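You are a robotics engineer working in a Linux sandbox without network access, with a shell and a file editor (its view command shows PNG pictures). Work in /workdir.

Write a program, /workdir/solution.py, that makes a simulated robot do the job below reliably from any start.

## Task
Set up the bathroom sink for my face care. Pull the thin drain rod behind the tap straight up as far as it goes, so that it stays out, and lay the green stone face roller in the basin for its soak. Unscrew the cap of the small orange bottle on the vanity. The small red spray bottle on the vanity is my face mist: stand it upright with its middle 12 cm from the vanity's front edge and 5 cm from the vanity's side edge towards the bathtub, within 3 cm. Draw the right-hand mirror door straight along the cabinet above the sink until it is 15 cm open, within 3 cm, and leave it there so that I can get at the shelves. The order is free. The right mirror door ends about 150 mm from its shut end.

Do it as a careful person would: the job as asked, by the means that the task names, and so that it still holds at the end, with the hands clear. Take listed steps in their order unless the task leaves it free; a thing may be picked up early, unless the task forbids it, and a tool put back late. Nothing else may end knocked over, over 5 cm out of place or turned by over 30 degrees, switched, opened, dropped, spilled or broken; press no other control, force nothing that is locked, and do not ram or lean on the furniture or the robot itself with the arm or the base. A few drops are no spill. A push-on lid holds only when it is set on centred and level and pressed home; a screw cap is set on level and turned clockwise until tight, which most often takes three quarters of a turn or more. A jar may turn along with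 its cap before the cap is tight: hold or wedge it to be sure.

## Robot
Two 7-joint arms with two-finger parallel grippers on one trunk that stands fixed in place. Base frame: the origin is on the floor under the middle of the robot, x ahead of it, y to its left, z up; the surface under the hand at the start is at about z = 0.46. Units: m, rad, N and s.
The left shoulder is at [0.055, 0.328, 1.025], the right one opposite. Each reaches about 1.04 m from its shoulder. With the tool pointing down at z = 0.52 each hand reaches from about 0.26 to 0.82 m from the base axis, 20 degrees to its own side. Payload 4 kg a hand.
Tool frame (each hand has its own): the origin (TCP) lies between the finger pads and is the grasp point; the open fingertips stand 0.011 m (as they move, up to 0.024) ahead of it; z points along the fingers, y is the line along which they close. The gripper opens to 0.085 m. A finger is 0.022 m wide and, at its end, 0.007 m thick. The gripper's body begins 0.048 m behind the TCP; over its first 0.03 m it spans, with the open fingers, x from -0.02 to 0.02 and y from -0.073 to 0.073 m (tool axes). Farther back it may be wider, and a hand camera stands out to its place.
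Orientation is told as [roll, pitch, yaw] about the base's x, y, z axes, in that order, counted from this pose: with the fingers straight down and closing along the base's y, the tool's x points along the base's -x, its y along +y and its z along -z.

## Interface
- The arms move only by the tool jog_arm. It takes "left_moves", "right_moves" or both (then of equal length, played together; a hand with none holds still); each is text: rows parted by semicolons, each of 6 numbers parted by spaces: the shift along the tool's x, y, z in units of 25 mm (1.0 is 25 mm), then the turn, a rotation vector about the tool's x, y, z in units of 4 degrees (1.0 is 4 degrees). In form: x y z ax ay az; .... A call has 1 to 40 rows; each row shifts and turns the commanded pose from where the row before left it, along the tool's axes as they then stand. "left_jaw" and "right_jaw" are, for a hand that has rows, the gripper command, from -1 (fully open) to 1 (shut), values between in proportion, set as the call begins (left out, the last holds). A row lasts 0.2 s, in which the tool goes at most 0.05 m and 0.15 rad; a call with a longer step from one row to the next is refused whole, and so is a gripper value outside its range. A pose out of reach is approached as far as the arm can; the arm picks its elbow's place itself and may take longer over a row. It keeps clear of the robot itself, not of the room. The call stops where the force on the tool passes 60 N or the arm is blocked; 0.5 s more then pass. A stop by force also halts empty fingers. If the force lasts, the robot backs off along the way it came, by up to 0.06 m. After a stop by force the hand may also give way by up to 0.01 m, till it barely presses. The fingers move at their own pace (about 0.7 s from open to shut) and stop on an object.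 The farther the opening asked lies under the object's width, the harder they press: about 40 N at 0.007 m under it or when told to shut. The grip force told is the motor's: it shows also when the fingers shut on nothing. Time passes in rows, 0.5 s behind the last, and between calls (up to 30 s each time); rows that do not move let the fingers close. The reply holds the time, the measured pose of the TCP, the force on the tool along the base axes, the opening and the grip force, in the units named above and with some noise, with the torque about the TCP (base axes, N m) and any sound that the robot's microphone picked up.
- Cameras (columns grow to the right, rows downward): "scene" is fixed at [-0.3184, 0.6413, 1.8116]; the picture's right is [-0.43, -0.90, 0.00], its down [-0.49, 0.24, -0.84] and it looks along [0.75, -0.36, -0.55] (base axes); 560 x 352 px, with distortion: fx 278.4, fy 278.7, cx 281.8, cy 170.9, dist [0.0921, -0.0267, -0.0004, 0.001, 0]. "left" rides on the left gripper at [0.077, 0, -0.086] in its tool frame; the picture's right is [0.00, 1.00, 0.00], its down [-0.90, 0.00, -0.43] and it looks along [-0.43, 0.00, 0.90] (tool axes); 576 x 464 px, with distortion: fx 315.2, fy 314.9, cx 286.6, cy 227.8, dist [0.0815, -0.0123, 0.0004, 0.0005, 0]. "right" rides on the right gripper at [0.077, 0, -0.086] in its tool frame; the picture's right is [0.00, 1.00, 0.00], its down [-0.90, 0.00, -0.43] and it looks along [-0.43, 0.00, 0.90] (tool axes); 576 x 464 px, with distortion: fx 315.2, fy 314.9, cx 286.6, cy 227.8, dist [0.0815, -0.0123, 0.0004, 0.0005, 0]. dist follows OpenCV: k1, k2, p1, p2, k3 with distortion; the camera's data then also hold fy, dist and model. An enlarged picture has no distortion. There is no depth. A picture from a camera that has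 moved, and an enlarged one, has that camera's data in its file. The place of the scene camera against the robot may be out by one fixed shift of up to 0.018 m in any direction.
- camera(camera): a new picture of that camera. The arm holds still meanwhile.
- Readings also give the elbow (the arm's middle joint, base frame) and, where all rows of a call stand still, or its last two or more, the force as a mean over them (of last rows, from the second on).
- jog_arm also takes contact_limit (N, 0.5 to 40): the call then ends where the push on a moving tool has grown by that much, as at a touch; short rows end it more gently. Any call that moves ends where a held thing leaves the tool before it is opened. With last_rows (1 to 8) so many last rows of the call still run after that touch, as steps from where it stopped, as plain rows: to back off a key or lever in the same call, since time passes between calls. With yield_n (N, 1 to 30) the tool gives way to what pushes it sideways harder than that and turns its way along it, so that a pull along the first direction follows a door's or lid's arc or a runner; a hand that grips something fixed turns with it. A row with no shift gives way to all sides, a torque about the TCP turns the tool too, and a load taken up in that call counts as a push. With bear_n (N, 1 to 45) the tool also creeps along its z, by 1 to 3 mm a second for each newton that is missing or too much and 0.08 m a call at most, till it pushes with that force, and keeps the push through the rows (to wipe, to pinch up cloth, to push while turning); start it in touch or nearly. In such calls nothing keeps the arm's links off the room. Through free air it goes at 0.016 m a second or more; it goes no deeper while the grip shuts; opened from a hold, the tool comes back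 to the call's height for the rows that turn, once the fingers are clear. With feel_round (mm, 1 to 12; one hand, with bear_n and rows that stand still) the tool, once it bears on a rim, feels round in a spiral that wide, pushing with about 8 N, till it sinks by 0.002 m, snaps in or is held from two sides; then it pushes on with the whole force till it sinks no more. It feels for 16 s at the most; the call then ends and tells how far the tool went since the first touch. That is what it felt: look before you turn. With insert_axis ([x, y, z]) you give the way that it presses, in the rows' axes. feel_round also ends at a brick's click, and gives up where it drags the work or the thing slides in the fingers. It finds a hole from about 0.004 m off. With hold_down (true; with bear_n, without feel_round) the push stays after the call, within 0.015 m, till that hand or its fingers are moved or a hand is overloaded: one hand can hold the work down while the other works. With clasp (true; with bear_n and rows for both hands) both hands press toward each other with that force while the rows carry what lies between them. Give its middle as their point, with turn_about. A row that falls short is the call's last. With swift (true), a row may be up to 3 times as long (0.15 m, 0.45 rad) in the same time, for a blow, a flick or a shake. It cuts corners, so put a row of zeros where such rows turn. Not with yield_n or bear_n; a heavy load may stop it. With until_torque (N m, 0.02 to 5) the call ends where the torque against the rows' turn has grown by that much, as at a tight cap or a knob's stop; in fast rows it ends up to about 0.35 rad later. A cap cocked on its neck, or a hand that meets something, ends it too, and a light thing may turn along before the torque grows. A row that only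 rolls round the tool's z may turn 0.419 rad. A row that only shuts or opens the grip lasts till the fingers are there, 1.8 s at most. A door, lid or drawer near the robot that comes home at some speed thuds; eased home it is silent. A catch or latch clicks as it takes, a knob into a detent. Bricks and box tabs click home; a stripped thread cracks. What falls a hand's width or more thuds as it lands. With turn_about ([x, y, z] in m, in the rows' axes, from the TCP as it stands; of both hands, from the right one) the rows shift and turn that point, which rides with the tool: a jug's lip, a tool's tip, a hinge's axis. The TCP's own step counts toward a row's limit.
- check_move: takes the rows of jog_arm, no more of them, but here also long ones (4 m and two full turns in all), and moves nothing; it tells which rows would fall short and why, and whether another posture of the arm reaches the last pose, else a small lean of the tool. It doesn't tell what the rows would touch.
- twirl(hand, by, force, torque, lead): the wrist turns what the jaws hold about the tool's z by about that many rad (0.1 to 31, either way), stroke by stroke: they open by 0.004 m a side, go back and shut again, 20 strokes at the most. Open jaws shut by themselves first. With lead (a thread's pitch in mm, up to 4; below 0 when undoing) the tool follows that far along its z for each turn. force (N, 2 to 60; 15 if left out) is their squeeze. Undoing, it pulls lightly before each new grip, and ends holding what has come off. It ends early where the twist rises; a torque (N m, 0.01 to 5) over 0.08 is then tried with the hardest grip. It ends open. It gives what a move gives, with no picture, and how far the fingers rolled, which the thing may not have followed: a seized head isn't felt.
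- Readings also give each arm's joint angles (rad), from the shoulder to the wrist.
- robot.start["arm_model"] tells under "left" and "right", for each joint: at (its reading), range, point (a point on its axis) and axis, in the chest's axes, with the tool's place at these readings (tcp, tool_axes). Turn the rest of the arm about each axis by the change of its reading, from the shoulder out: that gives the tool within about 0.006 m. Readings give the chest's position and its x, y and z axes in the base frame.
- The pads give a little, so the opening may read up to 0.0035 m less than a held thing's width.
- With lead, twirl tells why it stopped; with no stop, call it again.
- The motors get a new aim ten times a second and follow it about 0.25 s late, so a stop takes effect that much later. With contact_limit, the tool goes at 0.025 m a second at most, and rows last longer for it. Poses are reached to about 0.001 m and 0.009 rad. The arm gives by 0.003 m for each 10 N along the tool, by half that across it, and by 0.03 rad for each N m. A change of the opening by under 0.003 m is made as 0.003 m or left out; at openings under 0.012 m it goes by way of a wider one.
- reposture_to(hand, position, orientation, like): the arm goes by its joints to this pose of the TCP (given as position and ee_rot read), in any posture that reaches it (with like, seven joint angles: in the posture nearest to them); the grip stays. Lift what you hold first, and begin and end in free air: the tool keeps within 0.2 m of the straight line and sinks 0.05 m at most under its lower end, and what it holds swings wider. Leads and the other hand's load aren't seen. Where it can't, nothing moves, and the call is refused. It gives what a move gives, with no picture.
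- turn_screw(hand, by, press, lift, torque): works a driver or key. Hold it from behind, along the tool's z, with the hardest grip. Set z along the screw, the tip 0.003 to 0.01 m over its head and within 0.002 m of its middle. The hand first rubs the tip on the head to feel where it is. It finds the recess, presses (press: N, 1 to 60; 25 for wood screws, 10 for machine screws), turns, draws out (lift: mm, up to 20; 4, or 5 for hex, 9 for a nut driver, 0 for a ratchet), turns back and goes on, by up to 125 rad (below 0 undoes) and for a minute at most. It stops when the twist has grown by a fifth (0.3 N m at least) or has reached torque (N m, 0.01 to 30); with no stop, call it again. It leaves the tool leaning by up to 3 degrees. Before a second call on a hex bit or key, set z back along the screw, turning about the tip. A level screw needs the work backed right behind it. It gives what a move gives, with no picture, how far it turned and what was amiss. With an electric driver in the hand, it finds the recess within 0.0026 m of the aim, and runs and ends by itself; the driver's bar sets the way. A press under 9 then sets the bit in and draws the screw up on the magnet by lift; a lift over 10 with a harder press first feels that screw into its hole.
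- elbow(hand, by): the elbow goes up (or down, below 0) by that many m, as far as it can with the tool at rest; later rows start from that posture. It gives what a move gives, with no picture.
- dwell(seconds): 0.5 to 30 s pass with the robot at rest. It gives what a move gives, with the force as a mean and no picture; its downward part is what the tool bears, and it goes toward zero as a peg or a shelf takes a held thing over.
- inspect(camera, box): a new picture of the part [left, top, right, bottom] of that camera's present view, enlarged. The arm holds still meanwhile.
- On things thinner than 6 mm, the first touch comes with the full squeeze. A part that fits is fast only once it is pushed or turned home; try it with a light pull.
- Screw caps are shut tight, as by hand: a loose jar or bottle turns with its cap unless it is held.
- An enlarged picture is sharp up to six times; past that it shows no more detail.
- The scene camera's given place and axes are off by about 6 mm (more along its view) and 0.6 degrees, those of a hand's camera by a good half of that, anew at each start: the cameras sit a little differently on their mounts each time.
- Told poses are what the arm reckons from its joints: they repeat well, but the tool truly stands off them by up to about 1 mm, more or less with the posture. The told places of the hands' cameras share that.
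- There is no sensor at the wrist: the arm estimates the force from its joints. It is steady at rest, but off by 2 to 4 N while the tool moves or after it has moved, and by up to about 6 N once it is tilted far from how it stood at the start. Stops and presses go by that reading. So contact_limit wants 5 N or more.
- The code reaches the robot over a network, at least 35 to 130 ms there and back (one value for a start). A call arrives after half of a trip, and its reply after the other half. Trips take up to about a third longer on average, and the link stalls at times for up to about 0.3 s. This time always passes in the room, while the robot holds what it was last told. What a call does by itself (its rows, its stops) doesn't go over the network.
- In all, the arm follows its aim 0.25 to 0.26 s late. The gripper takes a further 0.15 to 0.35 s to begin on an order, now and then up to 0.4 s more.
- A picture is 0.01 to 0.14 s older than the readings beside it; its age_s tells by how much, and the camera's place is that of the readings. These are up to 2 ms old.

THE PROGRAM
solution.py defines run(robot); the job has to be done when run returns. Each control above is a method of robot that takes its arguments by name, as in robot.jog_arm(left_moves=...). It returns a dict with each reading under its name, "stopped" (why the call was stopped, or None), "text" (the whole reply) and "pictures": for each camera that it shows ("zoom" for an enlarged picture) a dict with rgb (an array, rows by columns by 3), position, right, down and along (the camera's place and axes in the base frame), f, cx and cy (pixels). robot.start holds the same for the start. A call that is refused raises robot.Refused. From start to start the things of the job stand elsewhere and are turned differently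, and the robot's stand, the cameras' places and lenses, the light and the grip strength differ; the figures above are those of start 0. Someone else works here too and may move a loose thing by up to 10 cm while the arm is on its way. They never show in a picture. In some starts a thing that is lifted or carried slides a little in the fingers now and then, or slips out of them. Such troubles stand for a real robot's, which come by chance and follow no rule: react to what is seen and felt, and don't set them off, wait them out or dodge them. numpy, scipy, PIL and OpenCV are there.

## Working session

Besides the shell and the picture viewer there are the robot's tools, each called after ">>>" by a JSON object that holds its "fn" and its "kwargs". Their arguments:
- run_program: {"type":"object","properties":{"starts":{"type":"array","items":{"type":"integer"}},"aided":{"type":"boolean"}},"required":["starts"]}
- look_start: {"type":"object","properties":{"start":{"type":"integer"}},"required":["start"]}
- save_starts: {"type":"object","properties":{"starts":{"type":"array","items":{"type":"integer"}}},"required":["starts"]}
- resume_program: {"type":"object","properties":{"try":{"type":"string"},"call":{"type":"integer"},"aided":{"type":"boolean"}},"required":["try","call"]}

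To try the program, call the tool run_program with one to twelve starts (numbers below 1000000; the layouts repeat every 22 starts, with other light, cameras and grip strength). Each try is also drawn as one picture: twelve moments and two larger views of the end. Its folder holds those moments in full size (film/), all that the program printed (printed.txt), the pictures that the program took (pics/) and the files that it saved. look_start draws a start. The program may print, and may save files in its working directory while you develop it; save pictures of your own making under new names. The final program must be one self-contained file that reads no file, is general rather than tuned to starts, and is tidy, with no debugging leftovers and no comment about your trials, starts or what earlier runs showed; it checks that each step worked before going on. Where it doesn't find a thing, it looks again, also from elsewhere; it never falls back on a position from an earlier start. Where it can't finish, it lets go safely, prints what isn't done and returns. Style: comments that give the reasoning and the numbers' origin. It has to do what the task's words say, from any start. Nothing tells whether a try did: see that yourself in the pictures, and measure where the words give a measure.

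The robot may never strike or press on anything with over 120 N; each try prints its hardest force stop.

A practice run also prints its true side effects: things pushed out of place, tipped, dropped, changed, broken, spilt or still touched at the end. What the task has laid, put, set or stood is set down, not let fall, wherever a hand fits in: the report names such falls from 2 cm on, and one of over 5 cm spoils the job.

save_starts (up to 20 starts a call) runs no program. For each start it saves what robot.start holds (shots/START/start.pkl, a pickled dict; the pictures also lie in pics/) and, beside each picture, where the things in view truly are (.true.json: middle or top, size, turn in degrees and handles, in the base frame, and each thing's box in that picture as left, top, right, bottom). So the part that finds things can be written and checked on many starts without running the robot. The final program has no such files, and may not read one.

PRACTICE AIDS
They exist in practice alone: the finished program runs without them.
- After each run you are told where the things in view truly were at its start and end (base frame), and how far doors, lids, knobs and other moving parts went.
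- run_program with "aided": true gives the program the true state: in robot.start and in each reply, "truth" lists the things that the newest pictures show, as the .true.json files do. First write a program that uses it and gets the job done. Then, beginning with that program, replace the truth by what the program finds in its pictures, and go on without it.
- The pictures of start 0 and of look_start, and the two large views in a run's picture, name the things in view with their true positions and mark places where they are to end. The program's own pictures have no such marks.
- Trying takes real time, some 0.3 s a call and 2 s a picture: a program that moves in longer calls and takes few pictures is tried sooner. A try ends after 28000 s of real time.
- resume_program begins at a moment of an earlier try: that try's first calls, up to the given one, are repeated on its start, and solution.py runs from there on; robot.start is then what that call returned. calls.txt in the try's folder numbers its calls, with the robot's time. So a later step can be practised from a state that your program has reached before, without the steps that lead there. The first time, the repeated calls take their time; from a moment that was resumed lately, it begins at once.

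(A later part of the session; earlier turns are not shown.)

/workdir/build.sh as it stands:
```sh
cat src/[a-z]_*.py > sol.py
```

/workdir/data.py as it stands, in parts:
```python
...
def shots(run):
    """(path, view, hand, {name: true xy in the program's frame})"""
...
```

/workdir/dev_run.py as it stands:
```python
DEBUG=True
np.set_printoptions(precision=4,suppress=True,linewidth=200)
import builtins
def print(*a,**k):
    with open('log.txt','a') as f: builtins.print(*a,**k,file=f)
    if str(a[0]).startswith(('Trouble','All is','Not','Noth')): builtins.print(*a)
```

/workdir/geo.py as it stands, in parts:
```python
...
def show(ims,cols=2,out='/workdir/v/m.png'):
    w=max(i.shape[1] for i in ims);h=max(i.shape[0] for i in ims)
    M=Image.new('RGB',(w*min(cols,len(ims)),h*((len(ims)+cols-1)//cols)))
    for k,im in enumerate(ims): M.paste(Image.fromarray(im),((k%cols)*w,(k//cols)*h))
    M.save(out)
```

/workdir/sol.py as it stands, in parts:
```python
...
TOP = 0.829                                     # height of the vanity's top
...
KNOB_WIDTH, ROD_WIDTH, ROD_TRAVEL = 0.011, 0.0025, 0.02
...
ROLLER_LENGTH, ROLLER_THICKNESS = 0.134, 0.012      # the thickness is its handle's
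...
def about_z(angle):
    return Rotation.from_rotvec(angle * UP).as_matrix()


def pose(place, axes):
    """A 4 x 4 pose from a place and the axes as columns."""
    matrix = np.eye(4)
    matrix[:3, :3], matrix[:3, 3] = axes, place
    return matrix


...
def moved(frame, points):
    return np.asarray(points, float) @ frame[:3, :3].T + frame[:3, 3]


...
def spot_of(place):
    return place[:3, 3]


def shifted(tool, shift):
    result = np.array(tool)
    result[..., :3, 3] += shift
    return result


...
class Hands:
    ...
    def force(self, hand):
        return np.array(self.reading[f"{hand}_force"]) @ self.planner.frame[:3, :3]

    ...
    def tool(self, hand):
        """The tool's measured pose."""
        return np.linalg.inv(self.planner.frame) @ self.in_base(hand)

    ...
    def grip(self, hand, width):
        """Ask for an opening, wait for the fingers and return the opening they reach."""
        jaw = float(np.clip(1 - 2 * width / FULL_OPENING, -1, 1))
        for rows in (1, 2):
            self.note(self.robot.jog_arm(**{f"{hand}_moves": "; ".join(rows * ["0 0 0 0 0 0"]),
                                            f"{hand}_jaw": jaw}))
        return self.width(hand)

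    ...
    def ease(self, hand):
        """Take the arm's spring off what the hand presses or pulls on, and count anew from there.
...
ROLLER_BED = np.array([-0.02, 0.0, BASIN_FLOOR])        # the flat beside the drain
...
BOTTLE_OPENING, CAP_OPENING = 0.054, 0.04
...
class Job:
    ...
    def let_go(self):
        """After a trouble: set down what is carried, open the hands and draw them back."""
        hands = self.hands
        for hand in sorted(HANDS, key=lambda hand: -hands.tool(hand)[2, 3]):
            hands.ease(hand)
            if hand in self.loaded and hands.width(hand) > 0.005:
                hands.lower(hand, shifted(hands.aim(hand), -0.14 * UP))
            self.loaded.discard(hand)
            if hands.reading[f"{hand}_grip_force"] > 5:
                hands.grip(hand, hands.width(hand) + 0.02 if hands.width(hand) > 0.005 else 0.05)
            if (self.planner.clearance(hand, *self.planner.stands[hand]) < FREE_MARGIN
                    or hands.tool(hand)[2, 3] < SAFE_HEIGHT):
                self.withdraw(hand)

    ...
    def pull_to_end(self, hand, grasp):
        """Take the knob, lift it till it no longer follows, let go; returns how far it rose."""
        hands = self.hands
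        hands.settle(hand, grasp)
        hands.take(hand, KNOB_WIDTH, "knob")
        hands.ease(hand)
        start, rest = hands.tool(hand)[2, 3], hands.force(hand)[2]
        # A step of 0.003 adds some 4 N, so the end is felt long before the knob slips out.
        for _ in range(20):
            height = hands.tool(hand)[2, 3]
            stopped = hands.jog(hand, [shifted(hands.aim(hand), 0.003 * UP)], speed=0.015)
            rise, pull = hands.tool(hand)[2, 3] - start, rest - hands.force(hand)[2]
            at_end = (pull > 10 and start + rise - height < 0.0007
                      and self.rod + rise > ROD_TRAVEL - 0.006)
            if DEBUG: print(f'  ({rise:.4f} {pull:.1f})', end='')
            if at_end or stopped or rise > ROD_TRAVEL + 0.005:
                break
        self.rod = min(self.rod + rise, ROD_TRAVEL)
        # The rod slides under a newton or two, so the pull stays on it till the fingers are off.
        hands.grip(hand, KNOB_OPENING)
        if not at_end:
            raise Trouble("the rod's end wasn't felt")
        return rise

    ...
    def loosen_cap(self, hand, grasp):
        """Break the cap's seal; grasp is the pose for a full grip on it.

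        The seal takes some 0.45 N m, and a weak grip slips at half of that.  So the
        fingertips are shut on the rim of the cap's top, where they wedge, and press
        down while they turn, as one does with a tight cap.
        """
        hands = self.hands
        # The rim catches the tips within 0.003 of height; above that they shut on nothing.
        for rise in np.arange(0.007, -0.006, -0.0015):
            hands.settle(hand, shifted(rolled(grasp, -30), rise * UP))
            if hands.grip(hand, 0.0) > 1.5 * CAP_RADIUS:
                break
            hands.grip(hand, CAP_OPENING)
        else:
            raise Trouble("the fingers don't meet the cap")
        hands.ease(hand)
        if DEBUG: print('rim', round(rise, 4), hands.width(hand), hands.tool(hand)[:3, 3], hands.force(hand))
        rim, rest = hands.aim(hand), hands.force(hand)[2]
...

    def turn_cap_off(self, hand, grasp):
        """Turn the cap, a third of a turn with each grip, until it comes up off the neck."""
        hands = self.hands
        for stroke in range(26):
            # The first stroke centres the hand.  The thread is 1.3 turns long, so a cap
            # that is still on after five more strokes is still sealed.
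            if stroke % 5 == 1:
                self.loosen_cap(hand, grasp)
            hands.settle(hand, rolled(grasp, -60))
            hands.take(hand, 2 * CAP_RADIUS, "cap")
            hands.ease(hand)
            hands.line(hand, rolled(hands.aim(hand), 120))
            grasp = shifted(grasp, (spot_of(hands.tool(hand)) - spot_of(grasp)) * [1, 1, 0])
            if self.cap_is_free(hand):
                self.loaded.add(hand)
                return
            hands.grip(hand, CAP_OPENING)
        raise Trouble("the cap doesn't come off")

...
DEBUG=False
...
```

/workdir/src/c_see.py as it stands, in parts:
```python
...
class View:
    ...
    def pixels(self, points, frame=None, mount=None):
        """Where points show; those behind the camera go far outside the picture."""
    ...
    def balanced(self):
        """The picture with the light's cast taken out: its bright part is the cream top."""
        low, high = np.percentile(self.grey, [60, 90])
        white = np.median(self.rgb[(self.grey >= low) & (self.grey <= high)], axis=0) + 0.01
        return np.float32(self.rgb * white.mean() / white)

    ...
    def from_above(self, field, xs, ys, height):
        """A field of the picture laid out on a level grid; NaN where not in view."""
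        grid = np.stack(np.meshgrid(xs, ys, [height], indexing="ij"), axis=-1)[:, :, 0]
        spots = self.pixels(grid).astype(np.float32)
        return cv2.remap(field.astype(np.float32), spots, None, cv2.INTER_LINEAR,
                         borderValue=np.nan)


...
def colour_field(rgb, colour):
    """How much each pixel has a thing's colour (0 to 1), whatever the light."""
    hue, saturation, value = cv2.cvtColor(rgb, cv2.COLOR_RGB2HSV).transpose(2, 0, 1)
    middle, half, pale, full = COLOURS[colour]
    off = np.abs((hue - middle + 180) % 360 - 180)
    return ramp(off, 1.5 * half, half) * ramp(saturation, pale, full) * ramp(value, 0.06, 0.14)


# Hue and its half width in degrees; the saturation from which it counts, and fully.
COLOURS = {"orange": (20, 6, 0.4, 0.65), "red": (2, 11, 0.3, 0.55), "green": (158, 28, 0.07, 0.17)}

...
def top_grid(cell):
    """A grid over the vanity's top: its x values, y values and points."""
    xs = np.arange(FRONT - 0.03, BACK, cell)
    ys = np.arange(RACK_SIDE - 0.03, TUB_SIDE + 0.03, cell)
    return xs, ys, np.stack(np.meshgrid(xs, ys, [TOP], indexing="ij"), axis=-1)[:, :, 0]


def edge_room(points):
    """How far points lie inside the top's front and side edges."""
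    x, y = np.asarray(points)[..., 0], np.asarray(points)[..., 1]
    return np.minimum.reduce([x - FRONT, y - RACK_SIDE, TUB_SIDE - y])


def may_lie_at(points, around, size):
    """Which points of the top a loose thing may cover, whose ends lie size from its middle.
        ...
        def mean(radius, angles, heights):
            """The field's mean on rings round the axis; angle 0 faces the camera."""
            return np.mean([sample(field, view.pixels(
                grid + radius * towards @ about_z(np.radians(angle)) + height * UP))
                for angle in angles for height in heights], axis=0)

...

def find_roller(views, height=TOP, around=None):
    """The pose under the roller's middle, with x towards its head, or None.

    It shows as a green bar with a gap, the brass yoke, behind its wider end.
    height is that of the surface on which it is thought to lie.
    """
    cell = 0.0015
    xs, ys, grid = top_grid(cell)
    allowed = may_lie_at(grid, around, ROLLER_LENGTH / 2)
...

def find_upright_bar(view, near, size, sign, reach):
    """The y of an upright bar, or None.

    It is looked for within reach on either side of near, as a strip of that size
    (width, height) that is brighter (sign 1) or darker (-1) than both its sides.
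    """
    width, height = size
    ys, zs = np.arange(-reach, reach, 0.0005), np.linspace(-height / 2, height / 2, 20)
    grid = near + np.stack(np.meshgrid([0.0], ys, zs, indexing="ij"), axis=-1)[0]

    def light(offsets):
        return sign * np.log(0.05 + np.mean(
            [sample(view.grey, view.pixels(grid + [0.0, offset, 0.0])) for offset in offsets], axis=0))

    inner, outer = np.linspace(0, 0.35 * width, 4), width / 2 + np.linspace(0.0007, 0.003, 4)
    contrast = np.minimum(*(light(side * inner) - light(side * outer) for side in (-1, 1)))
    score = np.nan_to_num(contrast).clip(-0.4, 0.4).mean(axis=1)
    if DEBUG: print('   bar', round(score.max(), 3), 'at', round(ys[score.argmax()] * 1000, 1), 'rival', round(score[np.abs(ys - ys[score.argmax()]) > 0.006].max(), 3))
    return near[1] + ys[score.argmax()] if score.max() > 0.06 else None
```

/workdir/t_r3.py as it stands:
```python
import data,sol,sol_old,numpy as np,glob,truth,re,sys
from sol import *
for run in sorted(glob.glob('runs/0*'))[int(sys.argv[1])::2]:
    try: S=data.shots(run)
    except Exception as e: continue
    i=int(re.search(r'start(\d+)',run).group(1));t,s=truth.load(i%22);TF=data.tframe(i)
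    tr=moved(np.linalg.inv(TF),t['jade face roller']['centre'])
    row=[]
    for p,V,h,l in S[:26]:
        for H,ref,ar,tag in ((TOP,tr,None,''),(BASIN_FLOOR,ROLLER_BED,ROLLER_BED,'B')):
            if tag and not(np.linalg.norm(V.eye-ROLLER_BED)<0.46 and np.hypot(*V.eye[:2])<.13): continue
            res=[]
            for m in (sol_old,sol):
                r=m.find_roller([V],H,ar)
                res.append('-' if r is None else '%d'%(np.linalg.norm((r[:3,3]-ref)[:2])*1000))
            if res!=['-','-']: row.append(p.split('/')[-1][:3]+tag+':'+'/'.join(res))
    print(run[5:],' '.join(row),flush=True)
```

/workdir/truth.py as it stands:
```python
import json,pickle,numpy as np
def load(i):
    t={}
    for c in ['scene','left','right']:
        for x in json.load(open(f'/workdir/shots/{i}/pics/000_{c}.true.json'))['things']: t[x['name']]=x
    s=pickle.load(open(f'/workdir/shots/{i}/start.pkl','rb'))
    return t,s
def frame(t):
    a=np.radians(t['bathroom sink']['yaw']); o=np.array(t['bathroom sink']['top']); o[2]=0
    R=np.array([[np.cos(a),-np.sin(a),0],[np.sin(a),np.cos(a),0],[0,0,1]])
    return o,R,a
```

View /workdir/v/m.png

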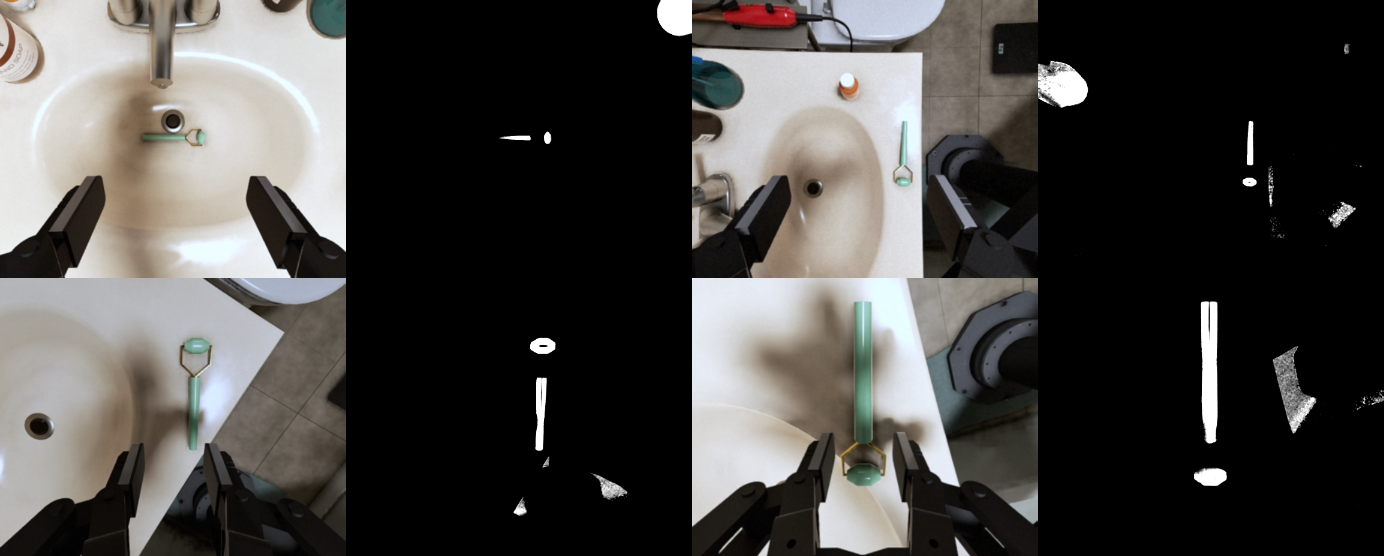

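```bash
cd /workdir && python - <<'EOF'
def sub(path, old, new):
    s=open(path).read(); assert s.count(old)==1,(path,old[:60],s.count(old)); open(path,'w').write(s.replace(old,new))
C='src/c_see.py'
sub(C,'"green": (158, 28, 0.07, 0.17)}','"green": (142, 38, 0.07, 0.17)}')
s=open(C).read()
a=s.index('def find_roller(');b=s.index('def find_upright_bar(')
s=s[:a]+'''def green_patches(view, height, around):
    """Yield the points (x, y) of green patches of the roller's area that lie on the top."""
    cell = 0.0015
    xs, ys, grid = top_grid(cell)
    colour, light = (view.from_above(field, xs, ys, height + 0.007)
                     for field in (colour_field(view.balanced(), "green"), view.rgb[..., 1]))
    stone = (colour > 0.5) & (light > 0.1) & may_lie_at(grid, around, ROLLER_LENGTH / 2)
    # The bath mat is green, too, but darker and beyond the edge.  Either test may cut off
    # a part of the roller, in the hand's shadow or over the edge, so each is tried by itself.
    for green in map(np.uint8, (stone, stone & (light > 0.25), stone & (edge_room(grid) > 0.004))):
        for operation in (cv2.MORPH_CLOSE, cv2.MORPH_OPEN):     # fill in gleams, drop specks
            green = cv2.morphologyEx(green, operation, np.ones((3, 3), np.uint8))
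        # Widening by 0.015 bridges the brass yoke between handle and head.
        count, labels = cv2.connectedComponents(cv2.dilate(green, np.ones((21, 21), np.uint8)))
        for label in range(1, count):
            points = grid[(labels == label) & (green > 0)][:, :2]
            if 0.0006 < len(points) * cell ** 2 < 0.0022:       # the stone covers 0.0012
                yield points


def find_roller(views, height=TOP, around=None):
    """The pose under the roller's middle, with x towards its head, or None.

    height is that of the surface on which it is thought to lie.
    """
    found = []
    for points in (points for view in views for points in green_patches(view, height, around)):
        middle = points.mean(axis=0)
        axes = np.linalg.svd(points - middle, full_matrices=False)[2]
        along, across = ((points - middle) @ axes.T).T
        low, high = along.min(), along.max()
        # The head is 0.028 wide and the handle's end 0.009.
        flare = np.ptp(across[along > high - 0.02]) - np.ptp(across[along < low + 0.02])
        misfit = abs(high - low - ROLLER_LENGTH)
        if DEBUG > 1: print('   roller', round(high - low, 3), round(np.ptp(across), 3), len(points), round(flare, 4))
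        if misfit < 0.02 and np.ptp(across) < 0.045 and abs(flare) > 0.006:
            turn = np.arctan2(axes[0, 1], axes[0, 0]) + (0 if flare > 0 else np.pi)
            middle += (low + high) / 2 * axes[0]
            found.append((misfit, pose([*middle, height], about_z(turn))))
    return min(found, key=lambda entry: entry[0])[1] if found else None


'''+s[b:]
open(C,'w').write(s)
EOF
sh build.sh; export OMP_NUM_THREADS=1; python t_r3.py 0 > v/a.txt & python t_r3.py 1 > v/b.txt; wait; sort v/a.txt v/b.txt
```

```text
010_start0 004:7/6 057:6/6 060:8/8 066B:6/6
011_start3 004:0/1 008:1/2 011:3/3
012_start3 004:0/1 008:1/2 011:2/2
014_start3 004:-/1 008:1/2 011:2/3 071:2/1 073:1/1 077:6/6 082:1/1 084:1/1 086:6/6 101B:4/5 129:-/292
015_start1 004:2/3 006:2/2 009:3/3 061:3/3 064:3/3 081B:0/0
015_start11 004:1/1 009:2/3 013:2/1 072:1/1 074:1/2 090B:2/3
015_start14 004:1/1 006:2/1 062:3/2 064:3/2 082B:60/60
015_start6 006:1/1 011:2/1 065:3/2 067:3/3 086:97/96 091:99/99 093:101/101 109B:6/5
029_start14 006:1/1 010:2/1 014:3/2 078:3/2 080:3/2 097B:3/3
029_start2 005:1/1 012:2/2 075:2/2 080:1/0 085:2/2 087:2/2 093:3/0 098:2/2 103:1/0 108:2/2 110:2/2 116:3/0 123:2/2 127:1/0 132:2/2 136:2/2 151B:2/1
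029_start6 006:1/1 011:2/1 073:3/3 075:4/4 091B:3/4
031_start14 006:1/1 010:3/3 014:4/3 078:3/2 080:4/2 095B:3/3
031_start2 005:1/1 012:1/2 077:2/2 079:3/2 095B:0/0 392:-/296
031_start6 006:1/1 011:2/1 071:3/3 073:4/4 088B:4/4
034_start13 005:1/1 012:2/2 079:3/3 081:3/3 096B:5/5 215:-/301
034_start14 006:1/1 010:3/2 014:3/2 079:3/2 081:3/2 106:19/19 115:16/17 117:16/17 131B:2/3
034_start7 006:1/1 009:2/2 011:3/2 121:4/3 123:4/4 132:30/30 135:-/30 140:32/31 145:-/30 149:32/32 154:30/30 156:30/31 170B:2/2
034_start9 006:1/1 009:1/1 011:5/5 075:4/4 080:4/5 097B:3/3
037_start13 005:1/1 012:2/2 078:3/3 080:4/4 082:4/4 085:5/5 087:6/6 101B:4/3
037_start21 004:2/2 010:2/2 079:1/1 081:2/2 084:2/2 086:3/3 094:2/2 099:2/2 101:2/2 104:2/2 106:3/3 108:-/4 122B:3/2
037_start5 006:-/1 009:-/1 011:1/1 070:10/3 075:13/3 077:10/4 080:10/4 082:11/5 084:6/5 101B:-/10 104B:-/10 112B:-/10 115B:-/10 138B:-/11
037_start7 006:2/1 009:2/2 011:3/2 161:3/4 163:4/4 165:5/4 167:5/5 170:3/3 184B:3/2
```

```bash
cd /workdir && cat > t_r6.py <<'EOF'
from data import *
import geo
sol.DEBUG=2;ims=[]
for run,k,h in (('014_start3','129',TOP),('031_start2','392',TOP),('034_start13','215',TOP)):
    V={p[-12:-9]:V for p,V,_,l in shots('runs/'+run)}[k];print(run,k);r=find_roller([V],h,None if h==TOP else ROLLER_BED);print(r[:3,3],r[:2,0])
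    f=colour_field(V.balanced(),'green');im=(V.balanced().clip(0,1)*255).astype(np.uint8).copy()
    cv2.polylines(im,[V.pixels(moved(r,[[-.067,0,0],[.067,0,0]])).astype(np.int32)],False,(255,0,0),1)
    ims+=[im,np.dstack(3*[(f*255).astype(np.uint8)])]
geo.show([cv2.resize(i,None,fx=.6,fy=.6) for i in ims[::2]+ims[1::2]],3)
EOF
python t_r6.py
```

```text
014_start3 129
   roller 0.123 0.021 476 -0.0105
   roller 0.104 0.018 341 -0.012
   roller 0.104 0.018 341 -0.012
   roller 0.104 0.018 341 -0.012
[-0.2511  0.0842  0.829 ] [-0.0285 -0.9996]
031_start2 392
   roller 0.132 0.021 602 0.0104
   roller 0.104 0.018 359 -0.012
   roller 0.069 0.04 696 0.0213
   roller 0.132 0.021 602 0.0104
   roller 0.104 0.018 359 -0.012
   roller 0.06 0.033 458 0.0251
   roller 0.104 0.018 359 -0.012
   roller 0.069 0.04 696 0.0213
[-0.2504  0.1124  0.829 ] [-0.0138  0.9999]
034_start13 215
   roller 0.15 0.021 911 -0.0135
   roller 0.105 0.02 379 -0.0135
   roller 0.096 0.022 328 -0.0135
   roller 0.105 0.02 379 -0.0135
   roller 0.105 0.02 379 -0.0135
[-0.2509  0.0945  0.829 ] [-0.0025 -1.    ]
```

View /workdir/v/m.png

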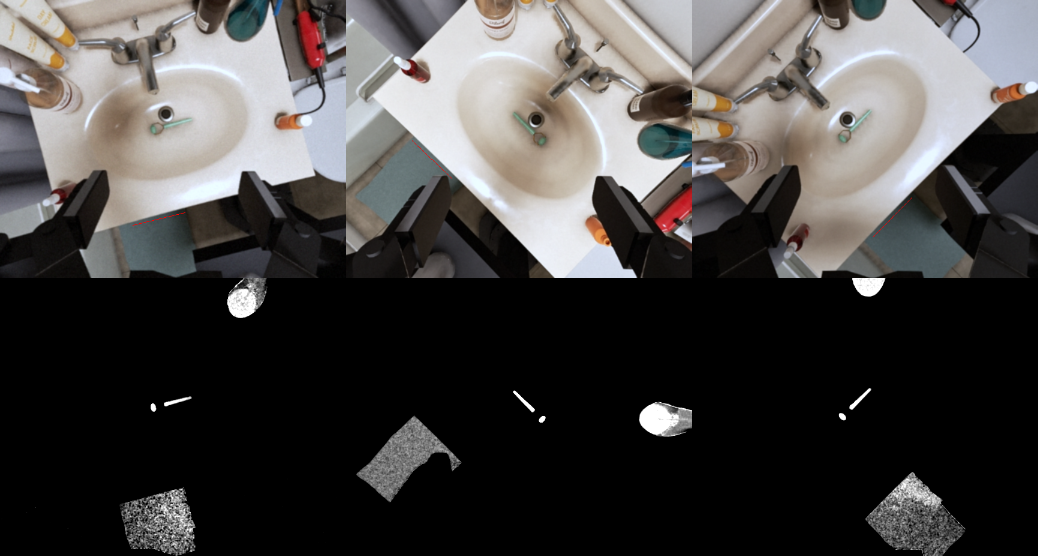

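```bash
cd /workdir && python - <<'EOF'
def sub(path, old, new):
    s=open(path).read(); assert s.count(old)==1,(path,old[:60],s.count(old)); open(path,'w').write(s.replace(old,new))
C='src/c_see.py';F='src/f_job.py'
sub(C,'''        if misfit < 0.02 and np.ptp(across) < 0.045 and abs(flare) > 0.006:
            turn = np.arctan2(axes[0, 1], axes[0, 0]) + (0 if flare > 0 else np.pi)
            middle += (low + high) / 2 * axes[0]
''','''        middle += (low + high) / 2 * axes[0]
        if misfit < 0.02 and np.ptp(across) < 0.045 and abs(flare) > 0.006 and edge_room(middle) > 0:
            turn = np.arctan2(axes[0, 1], axes[0, 0]) + (0 if flare > 0 else np.pi)
''')
sub(F,'''        start, rest = hands.tool(hand)[2, 3], hands.force(hand)[2]
        # A step of 0.003 adds some 4 N, so the end is felt long before the knob slips out.
''','''        start, rest, stalls = hands.tool(hand)[2, 3], hands.force(hand)[2], 0
        # A step of 0.003 adds 4 N at most, so the end is felt long before the knob slips out.
        # A far stretched arm is softer; there three steps without any rise tell the end.
''')
sub(F,'''            at_end = (pull > 10 and start + rise - height < 0.0007
                      and self.rod + rise > ROD_TRAVEL - 0.006)
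''','''            stalls = stalls + 1 if start + rise - height < 0.0007 else 0
            at_end = stalls >= (1 if pull > 10 else 3) and self.rod + rise > ROD_TRAVEL - 0.006
''')
sub(F,'''        """Break the cap's seal; grasp is the pose for a full grip on it.

        The seal takes some 0.45 N m, and a weak grip slips at half of that.  So the
        fingertips are shut on the rim of the cap's top, where they wedge, and press
        down while they turn, as one does with a tight cap.
        """
        hands = self.hands
        # The rim catches the tips within 0.003 of height; above that they shut on nothing.
        for rise in np.arange(0.007, -0.006, -0.0015):
''','''        """Break the cap's seal; grasp is the pose for a full grip on it.

        The seal takes some 0.45 N m, and a weak grip slips at half of that.  So the
        fingertips are shut on the rim of the cap's top, where they wedge, and press
        down while they turn, as one does with a tight cap.  Returns whether they held.
        """
        hands = self.hands
        # The tips wedge only on the top 0.002, so the hand feels for that from above.
        for rise in np.arange(0.011, -0.004, -0.001):
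''')
sub(F,'''        hands.ease(hand)
        hands.grip(hand, CAP_OPENING)

    def cap_is_free''','''        held = not stopped and rim[2, 3] - hands.tool(hand)[2, 3] < 0.004
        hands.ease(hand)
        hands.grip(hand, CAP_OPENING)
        return held

    def cap_is_free''')
sub(F,'''    def turn_cap_off(self, hand, grasp):
        """Turn the cap, a third of a turn with each grip, until it comes up off the neck."""
        hands = self.hands
        for stroke in range(26):
            # The first stroke centres the hand.  The thread is 1.3 turns long, so a cap
            # that is still on after five more strokes is still sealed.
            if stroke % 5 == 1:
                self.loosen_cap(hand, grasp)
''','''    def turn_cap_off(self, hand, planned):
        """Turn the cap, a third of a turn with each grip, until it comes up off the neck."""
        hands, grasp = self.hands, planned
        for stroke in range(21):
            # The first stroke centres the hand.  The thread is 1.3 turns long, so a cap
            # that is still on after five more strokes is still sealed.
            if stroke % 5 == 1 and not self.loosen_cap(hand, grasp):
                self.loosen_cap(hand, grasp)
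''')
sub(F,'''            grasp = shifted(grasp, (spot_of(hands.tool(hand)) - spot_of(grasp)) * [1, 1, 0])
''','''            # The cap draws the hand onto its axis, which the pictures tell to within 0.003.
            off = (spot_of(hands.tool(hand)) - spot_of(planned)) * [1, 1, 0]
            grasp = shifted(planned, off.clip(-0.003, 0.003))
''')
EOF
sh build.sh; sh sim2.sh "0" "7" && cat sol.py dev_run.py > solution.py
```

```text
0 (1s) knob:l0/62 (1s) door's:l-0/4 (1s) roller:l-119/90 (4s) mist:l0/50 (3s) gel:r0/14 cap:l-36/90 (12s) travel 20
7 (0s) knob:l-0/55 (0s) door's:l-0/4 (1s) roller:l-60/60 (2s) mist:l-15/80 (3s) gel:l-90/35 gel:r15/14 cap:l112/90 gel:l-90/35 (12s) travel 30
```

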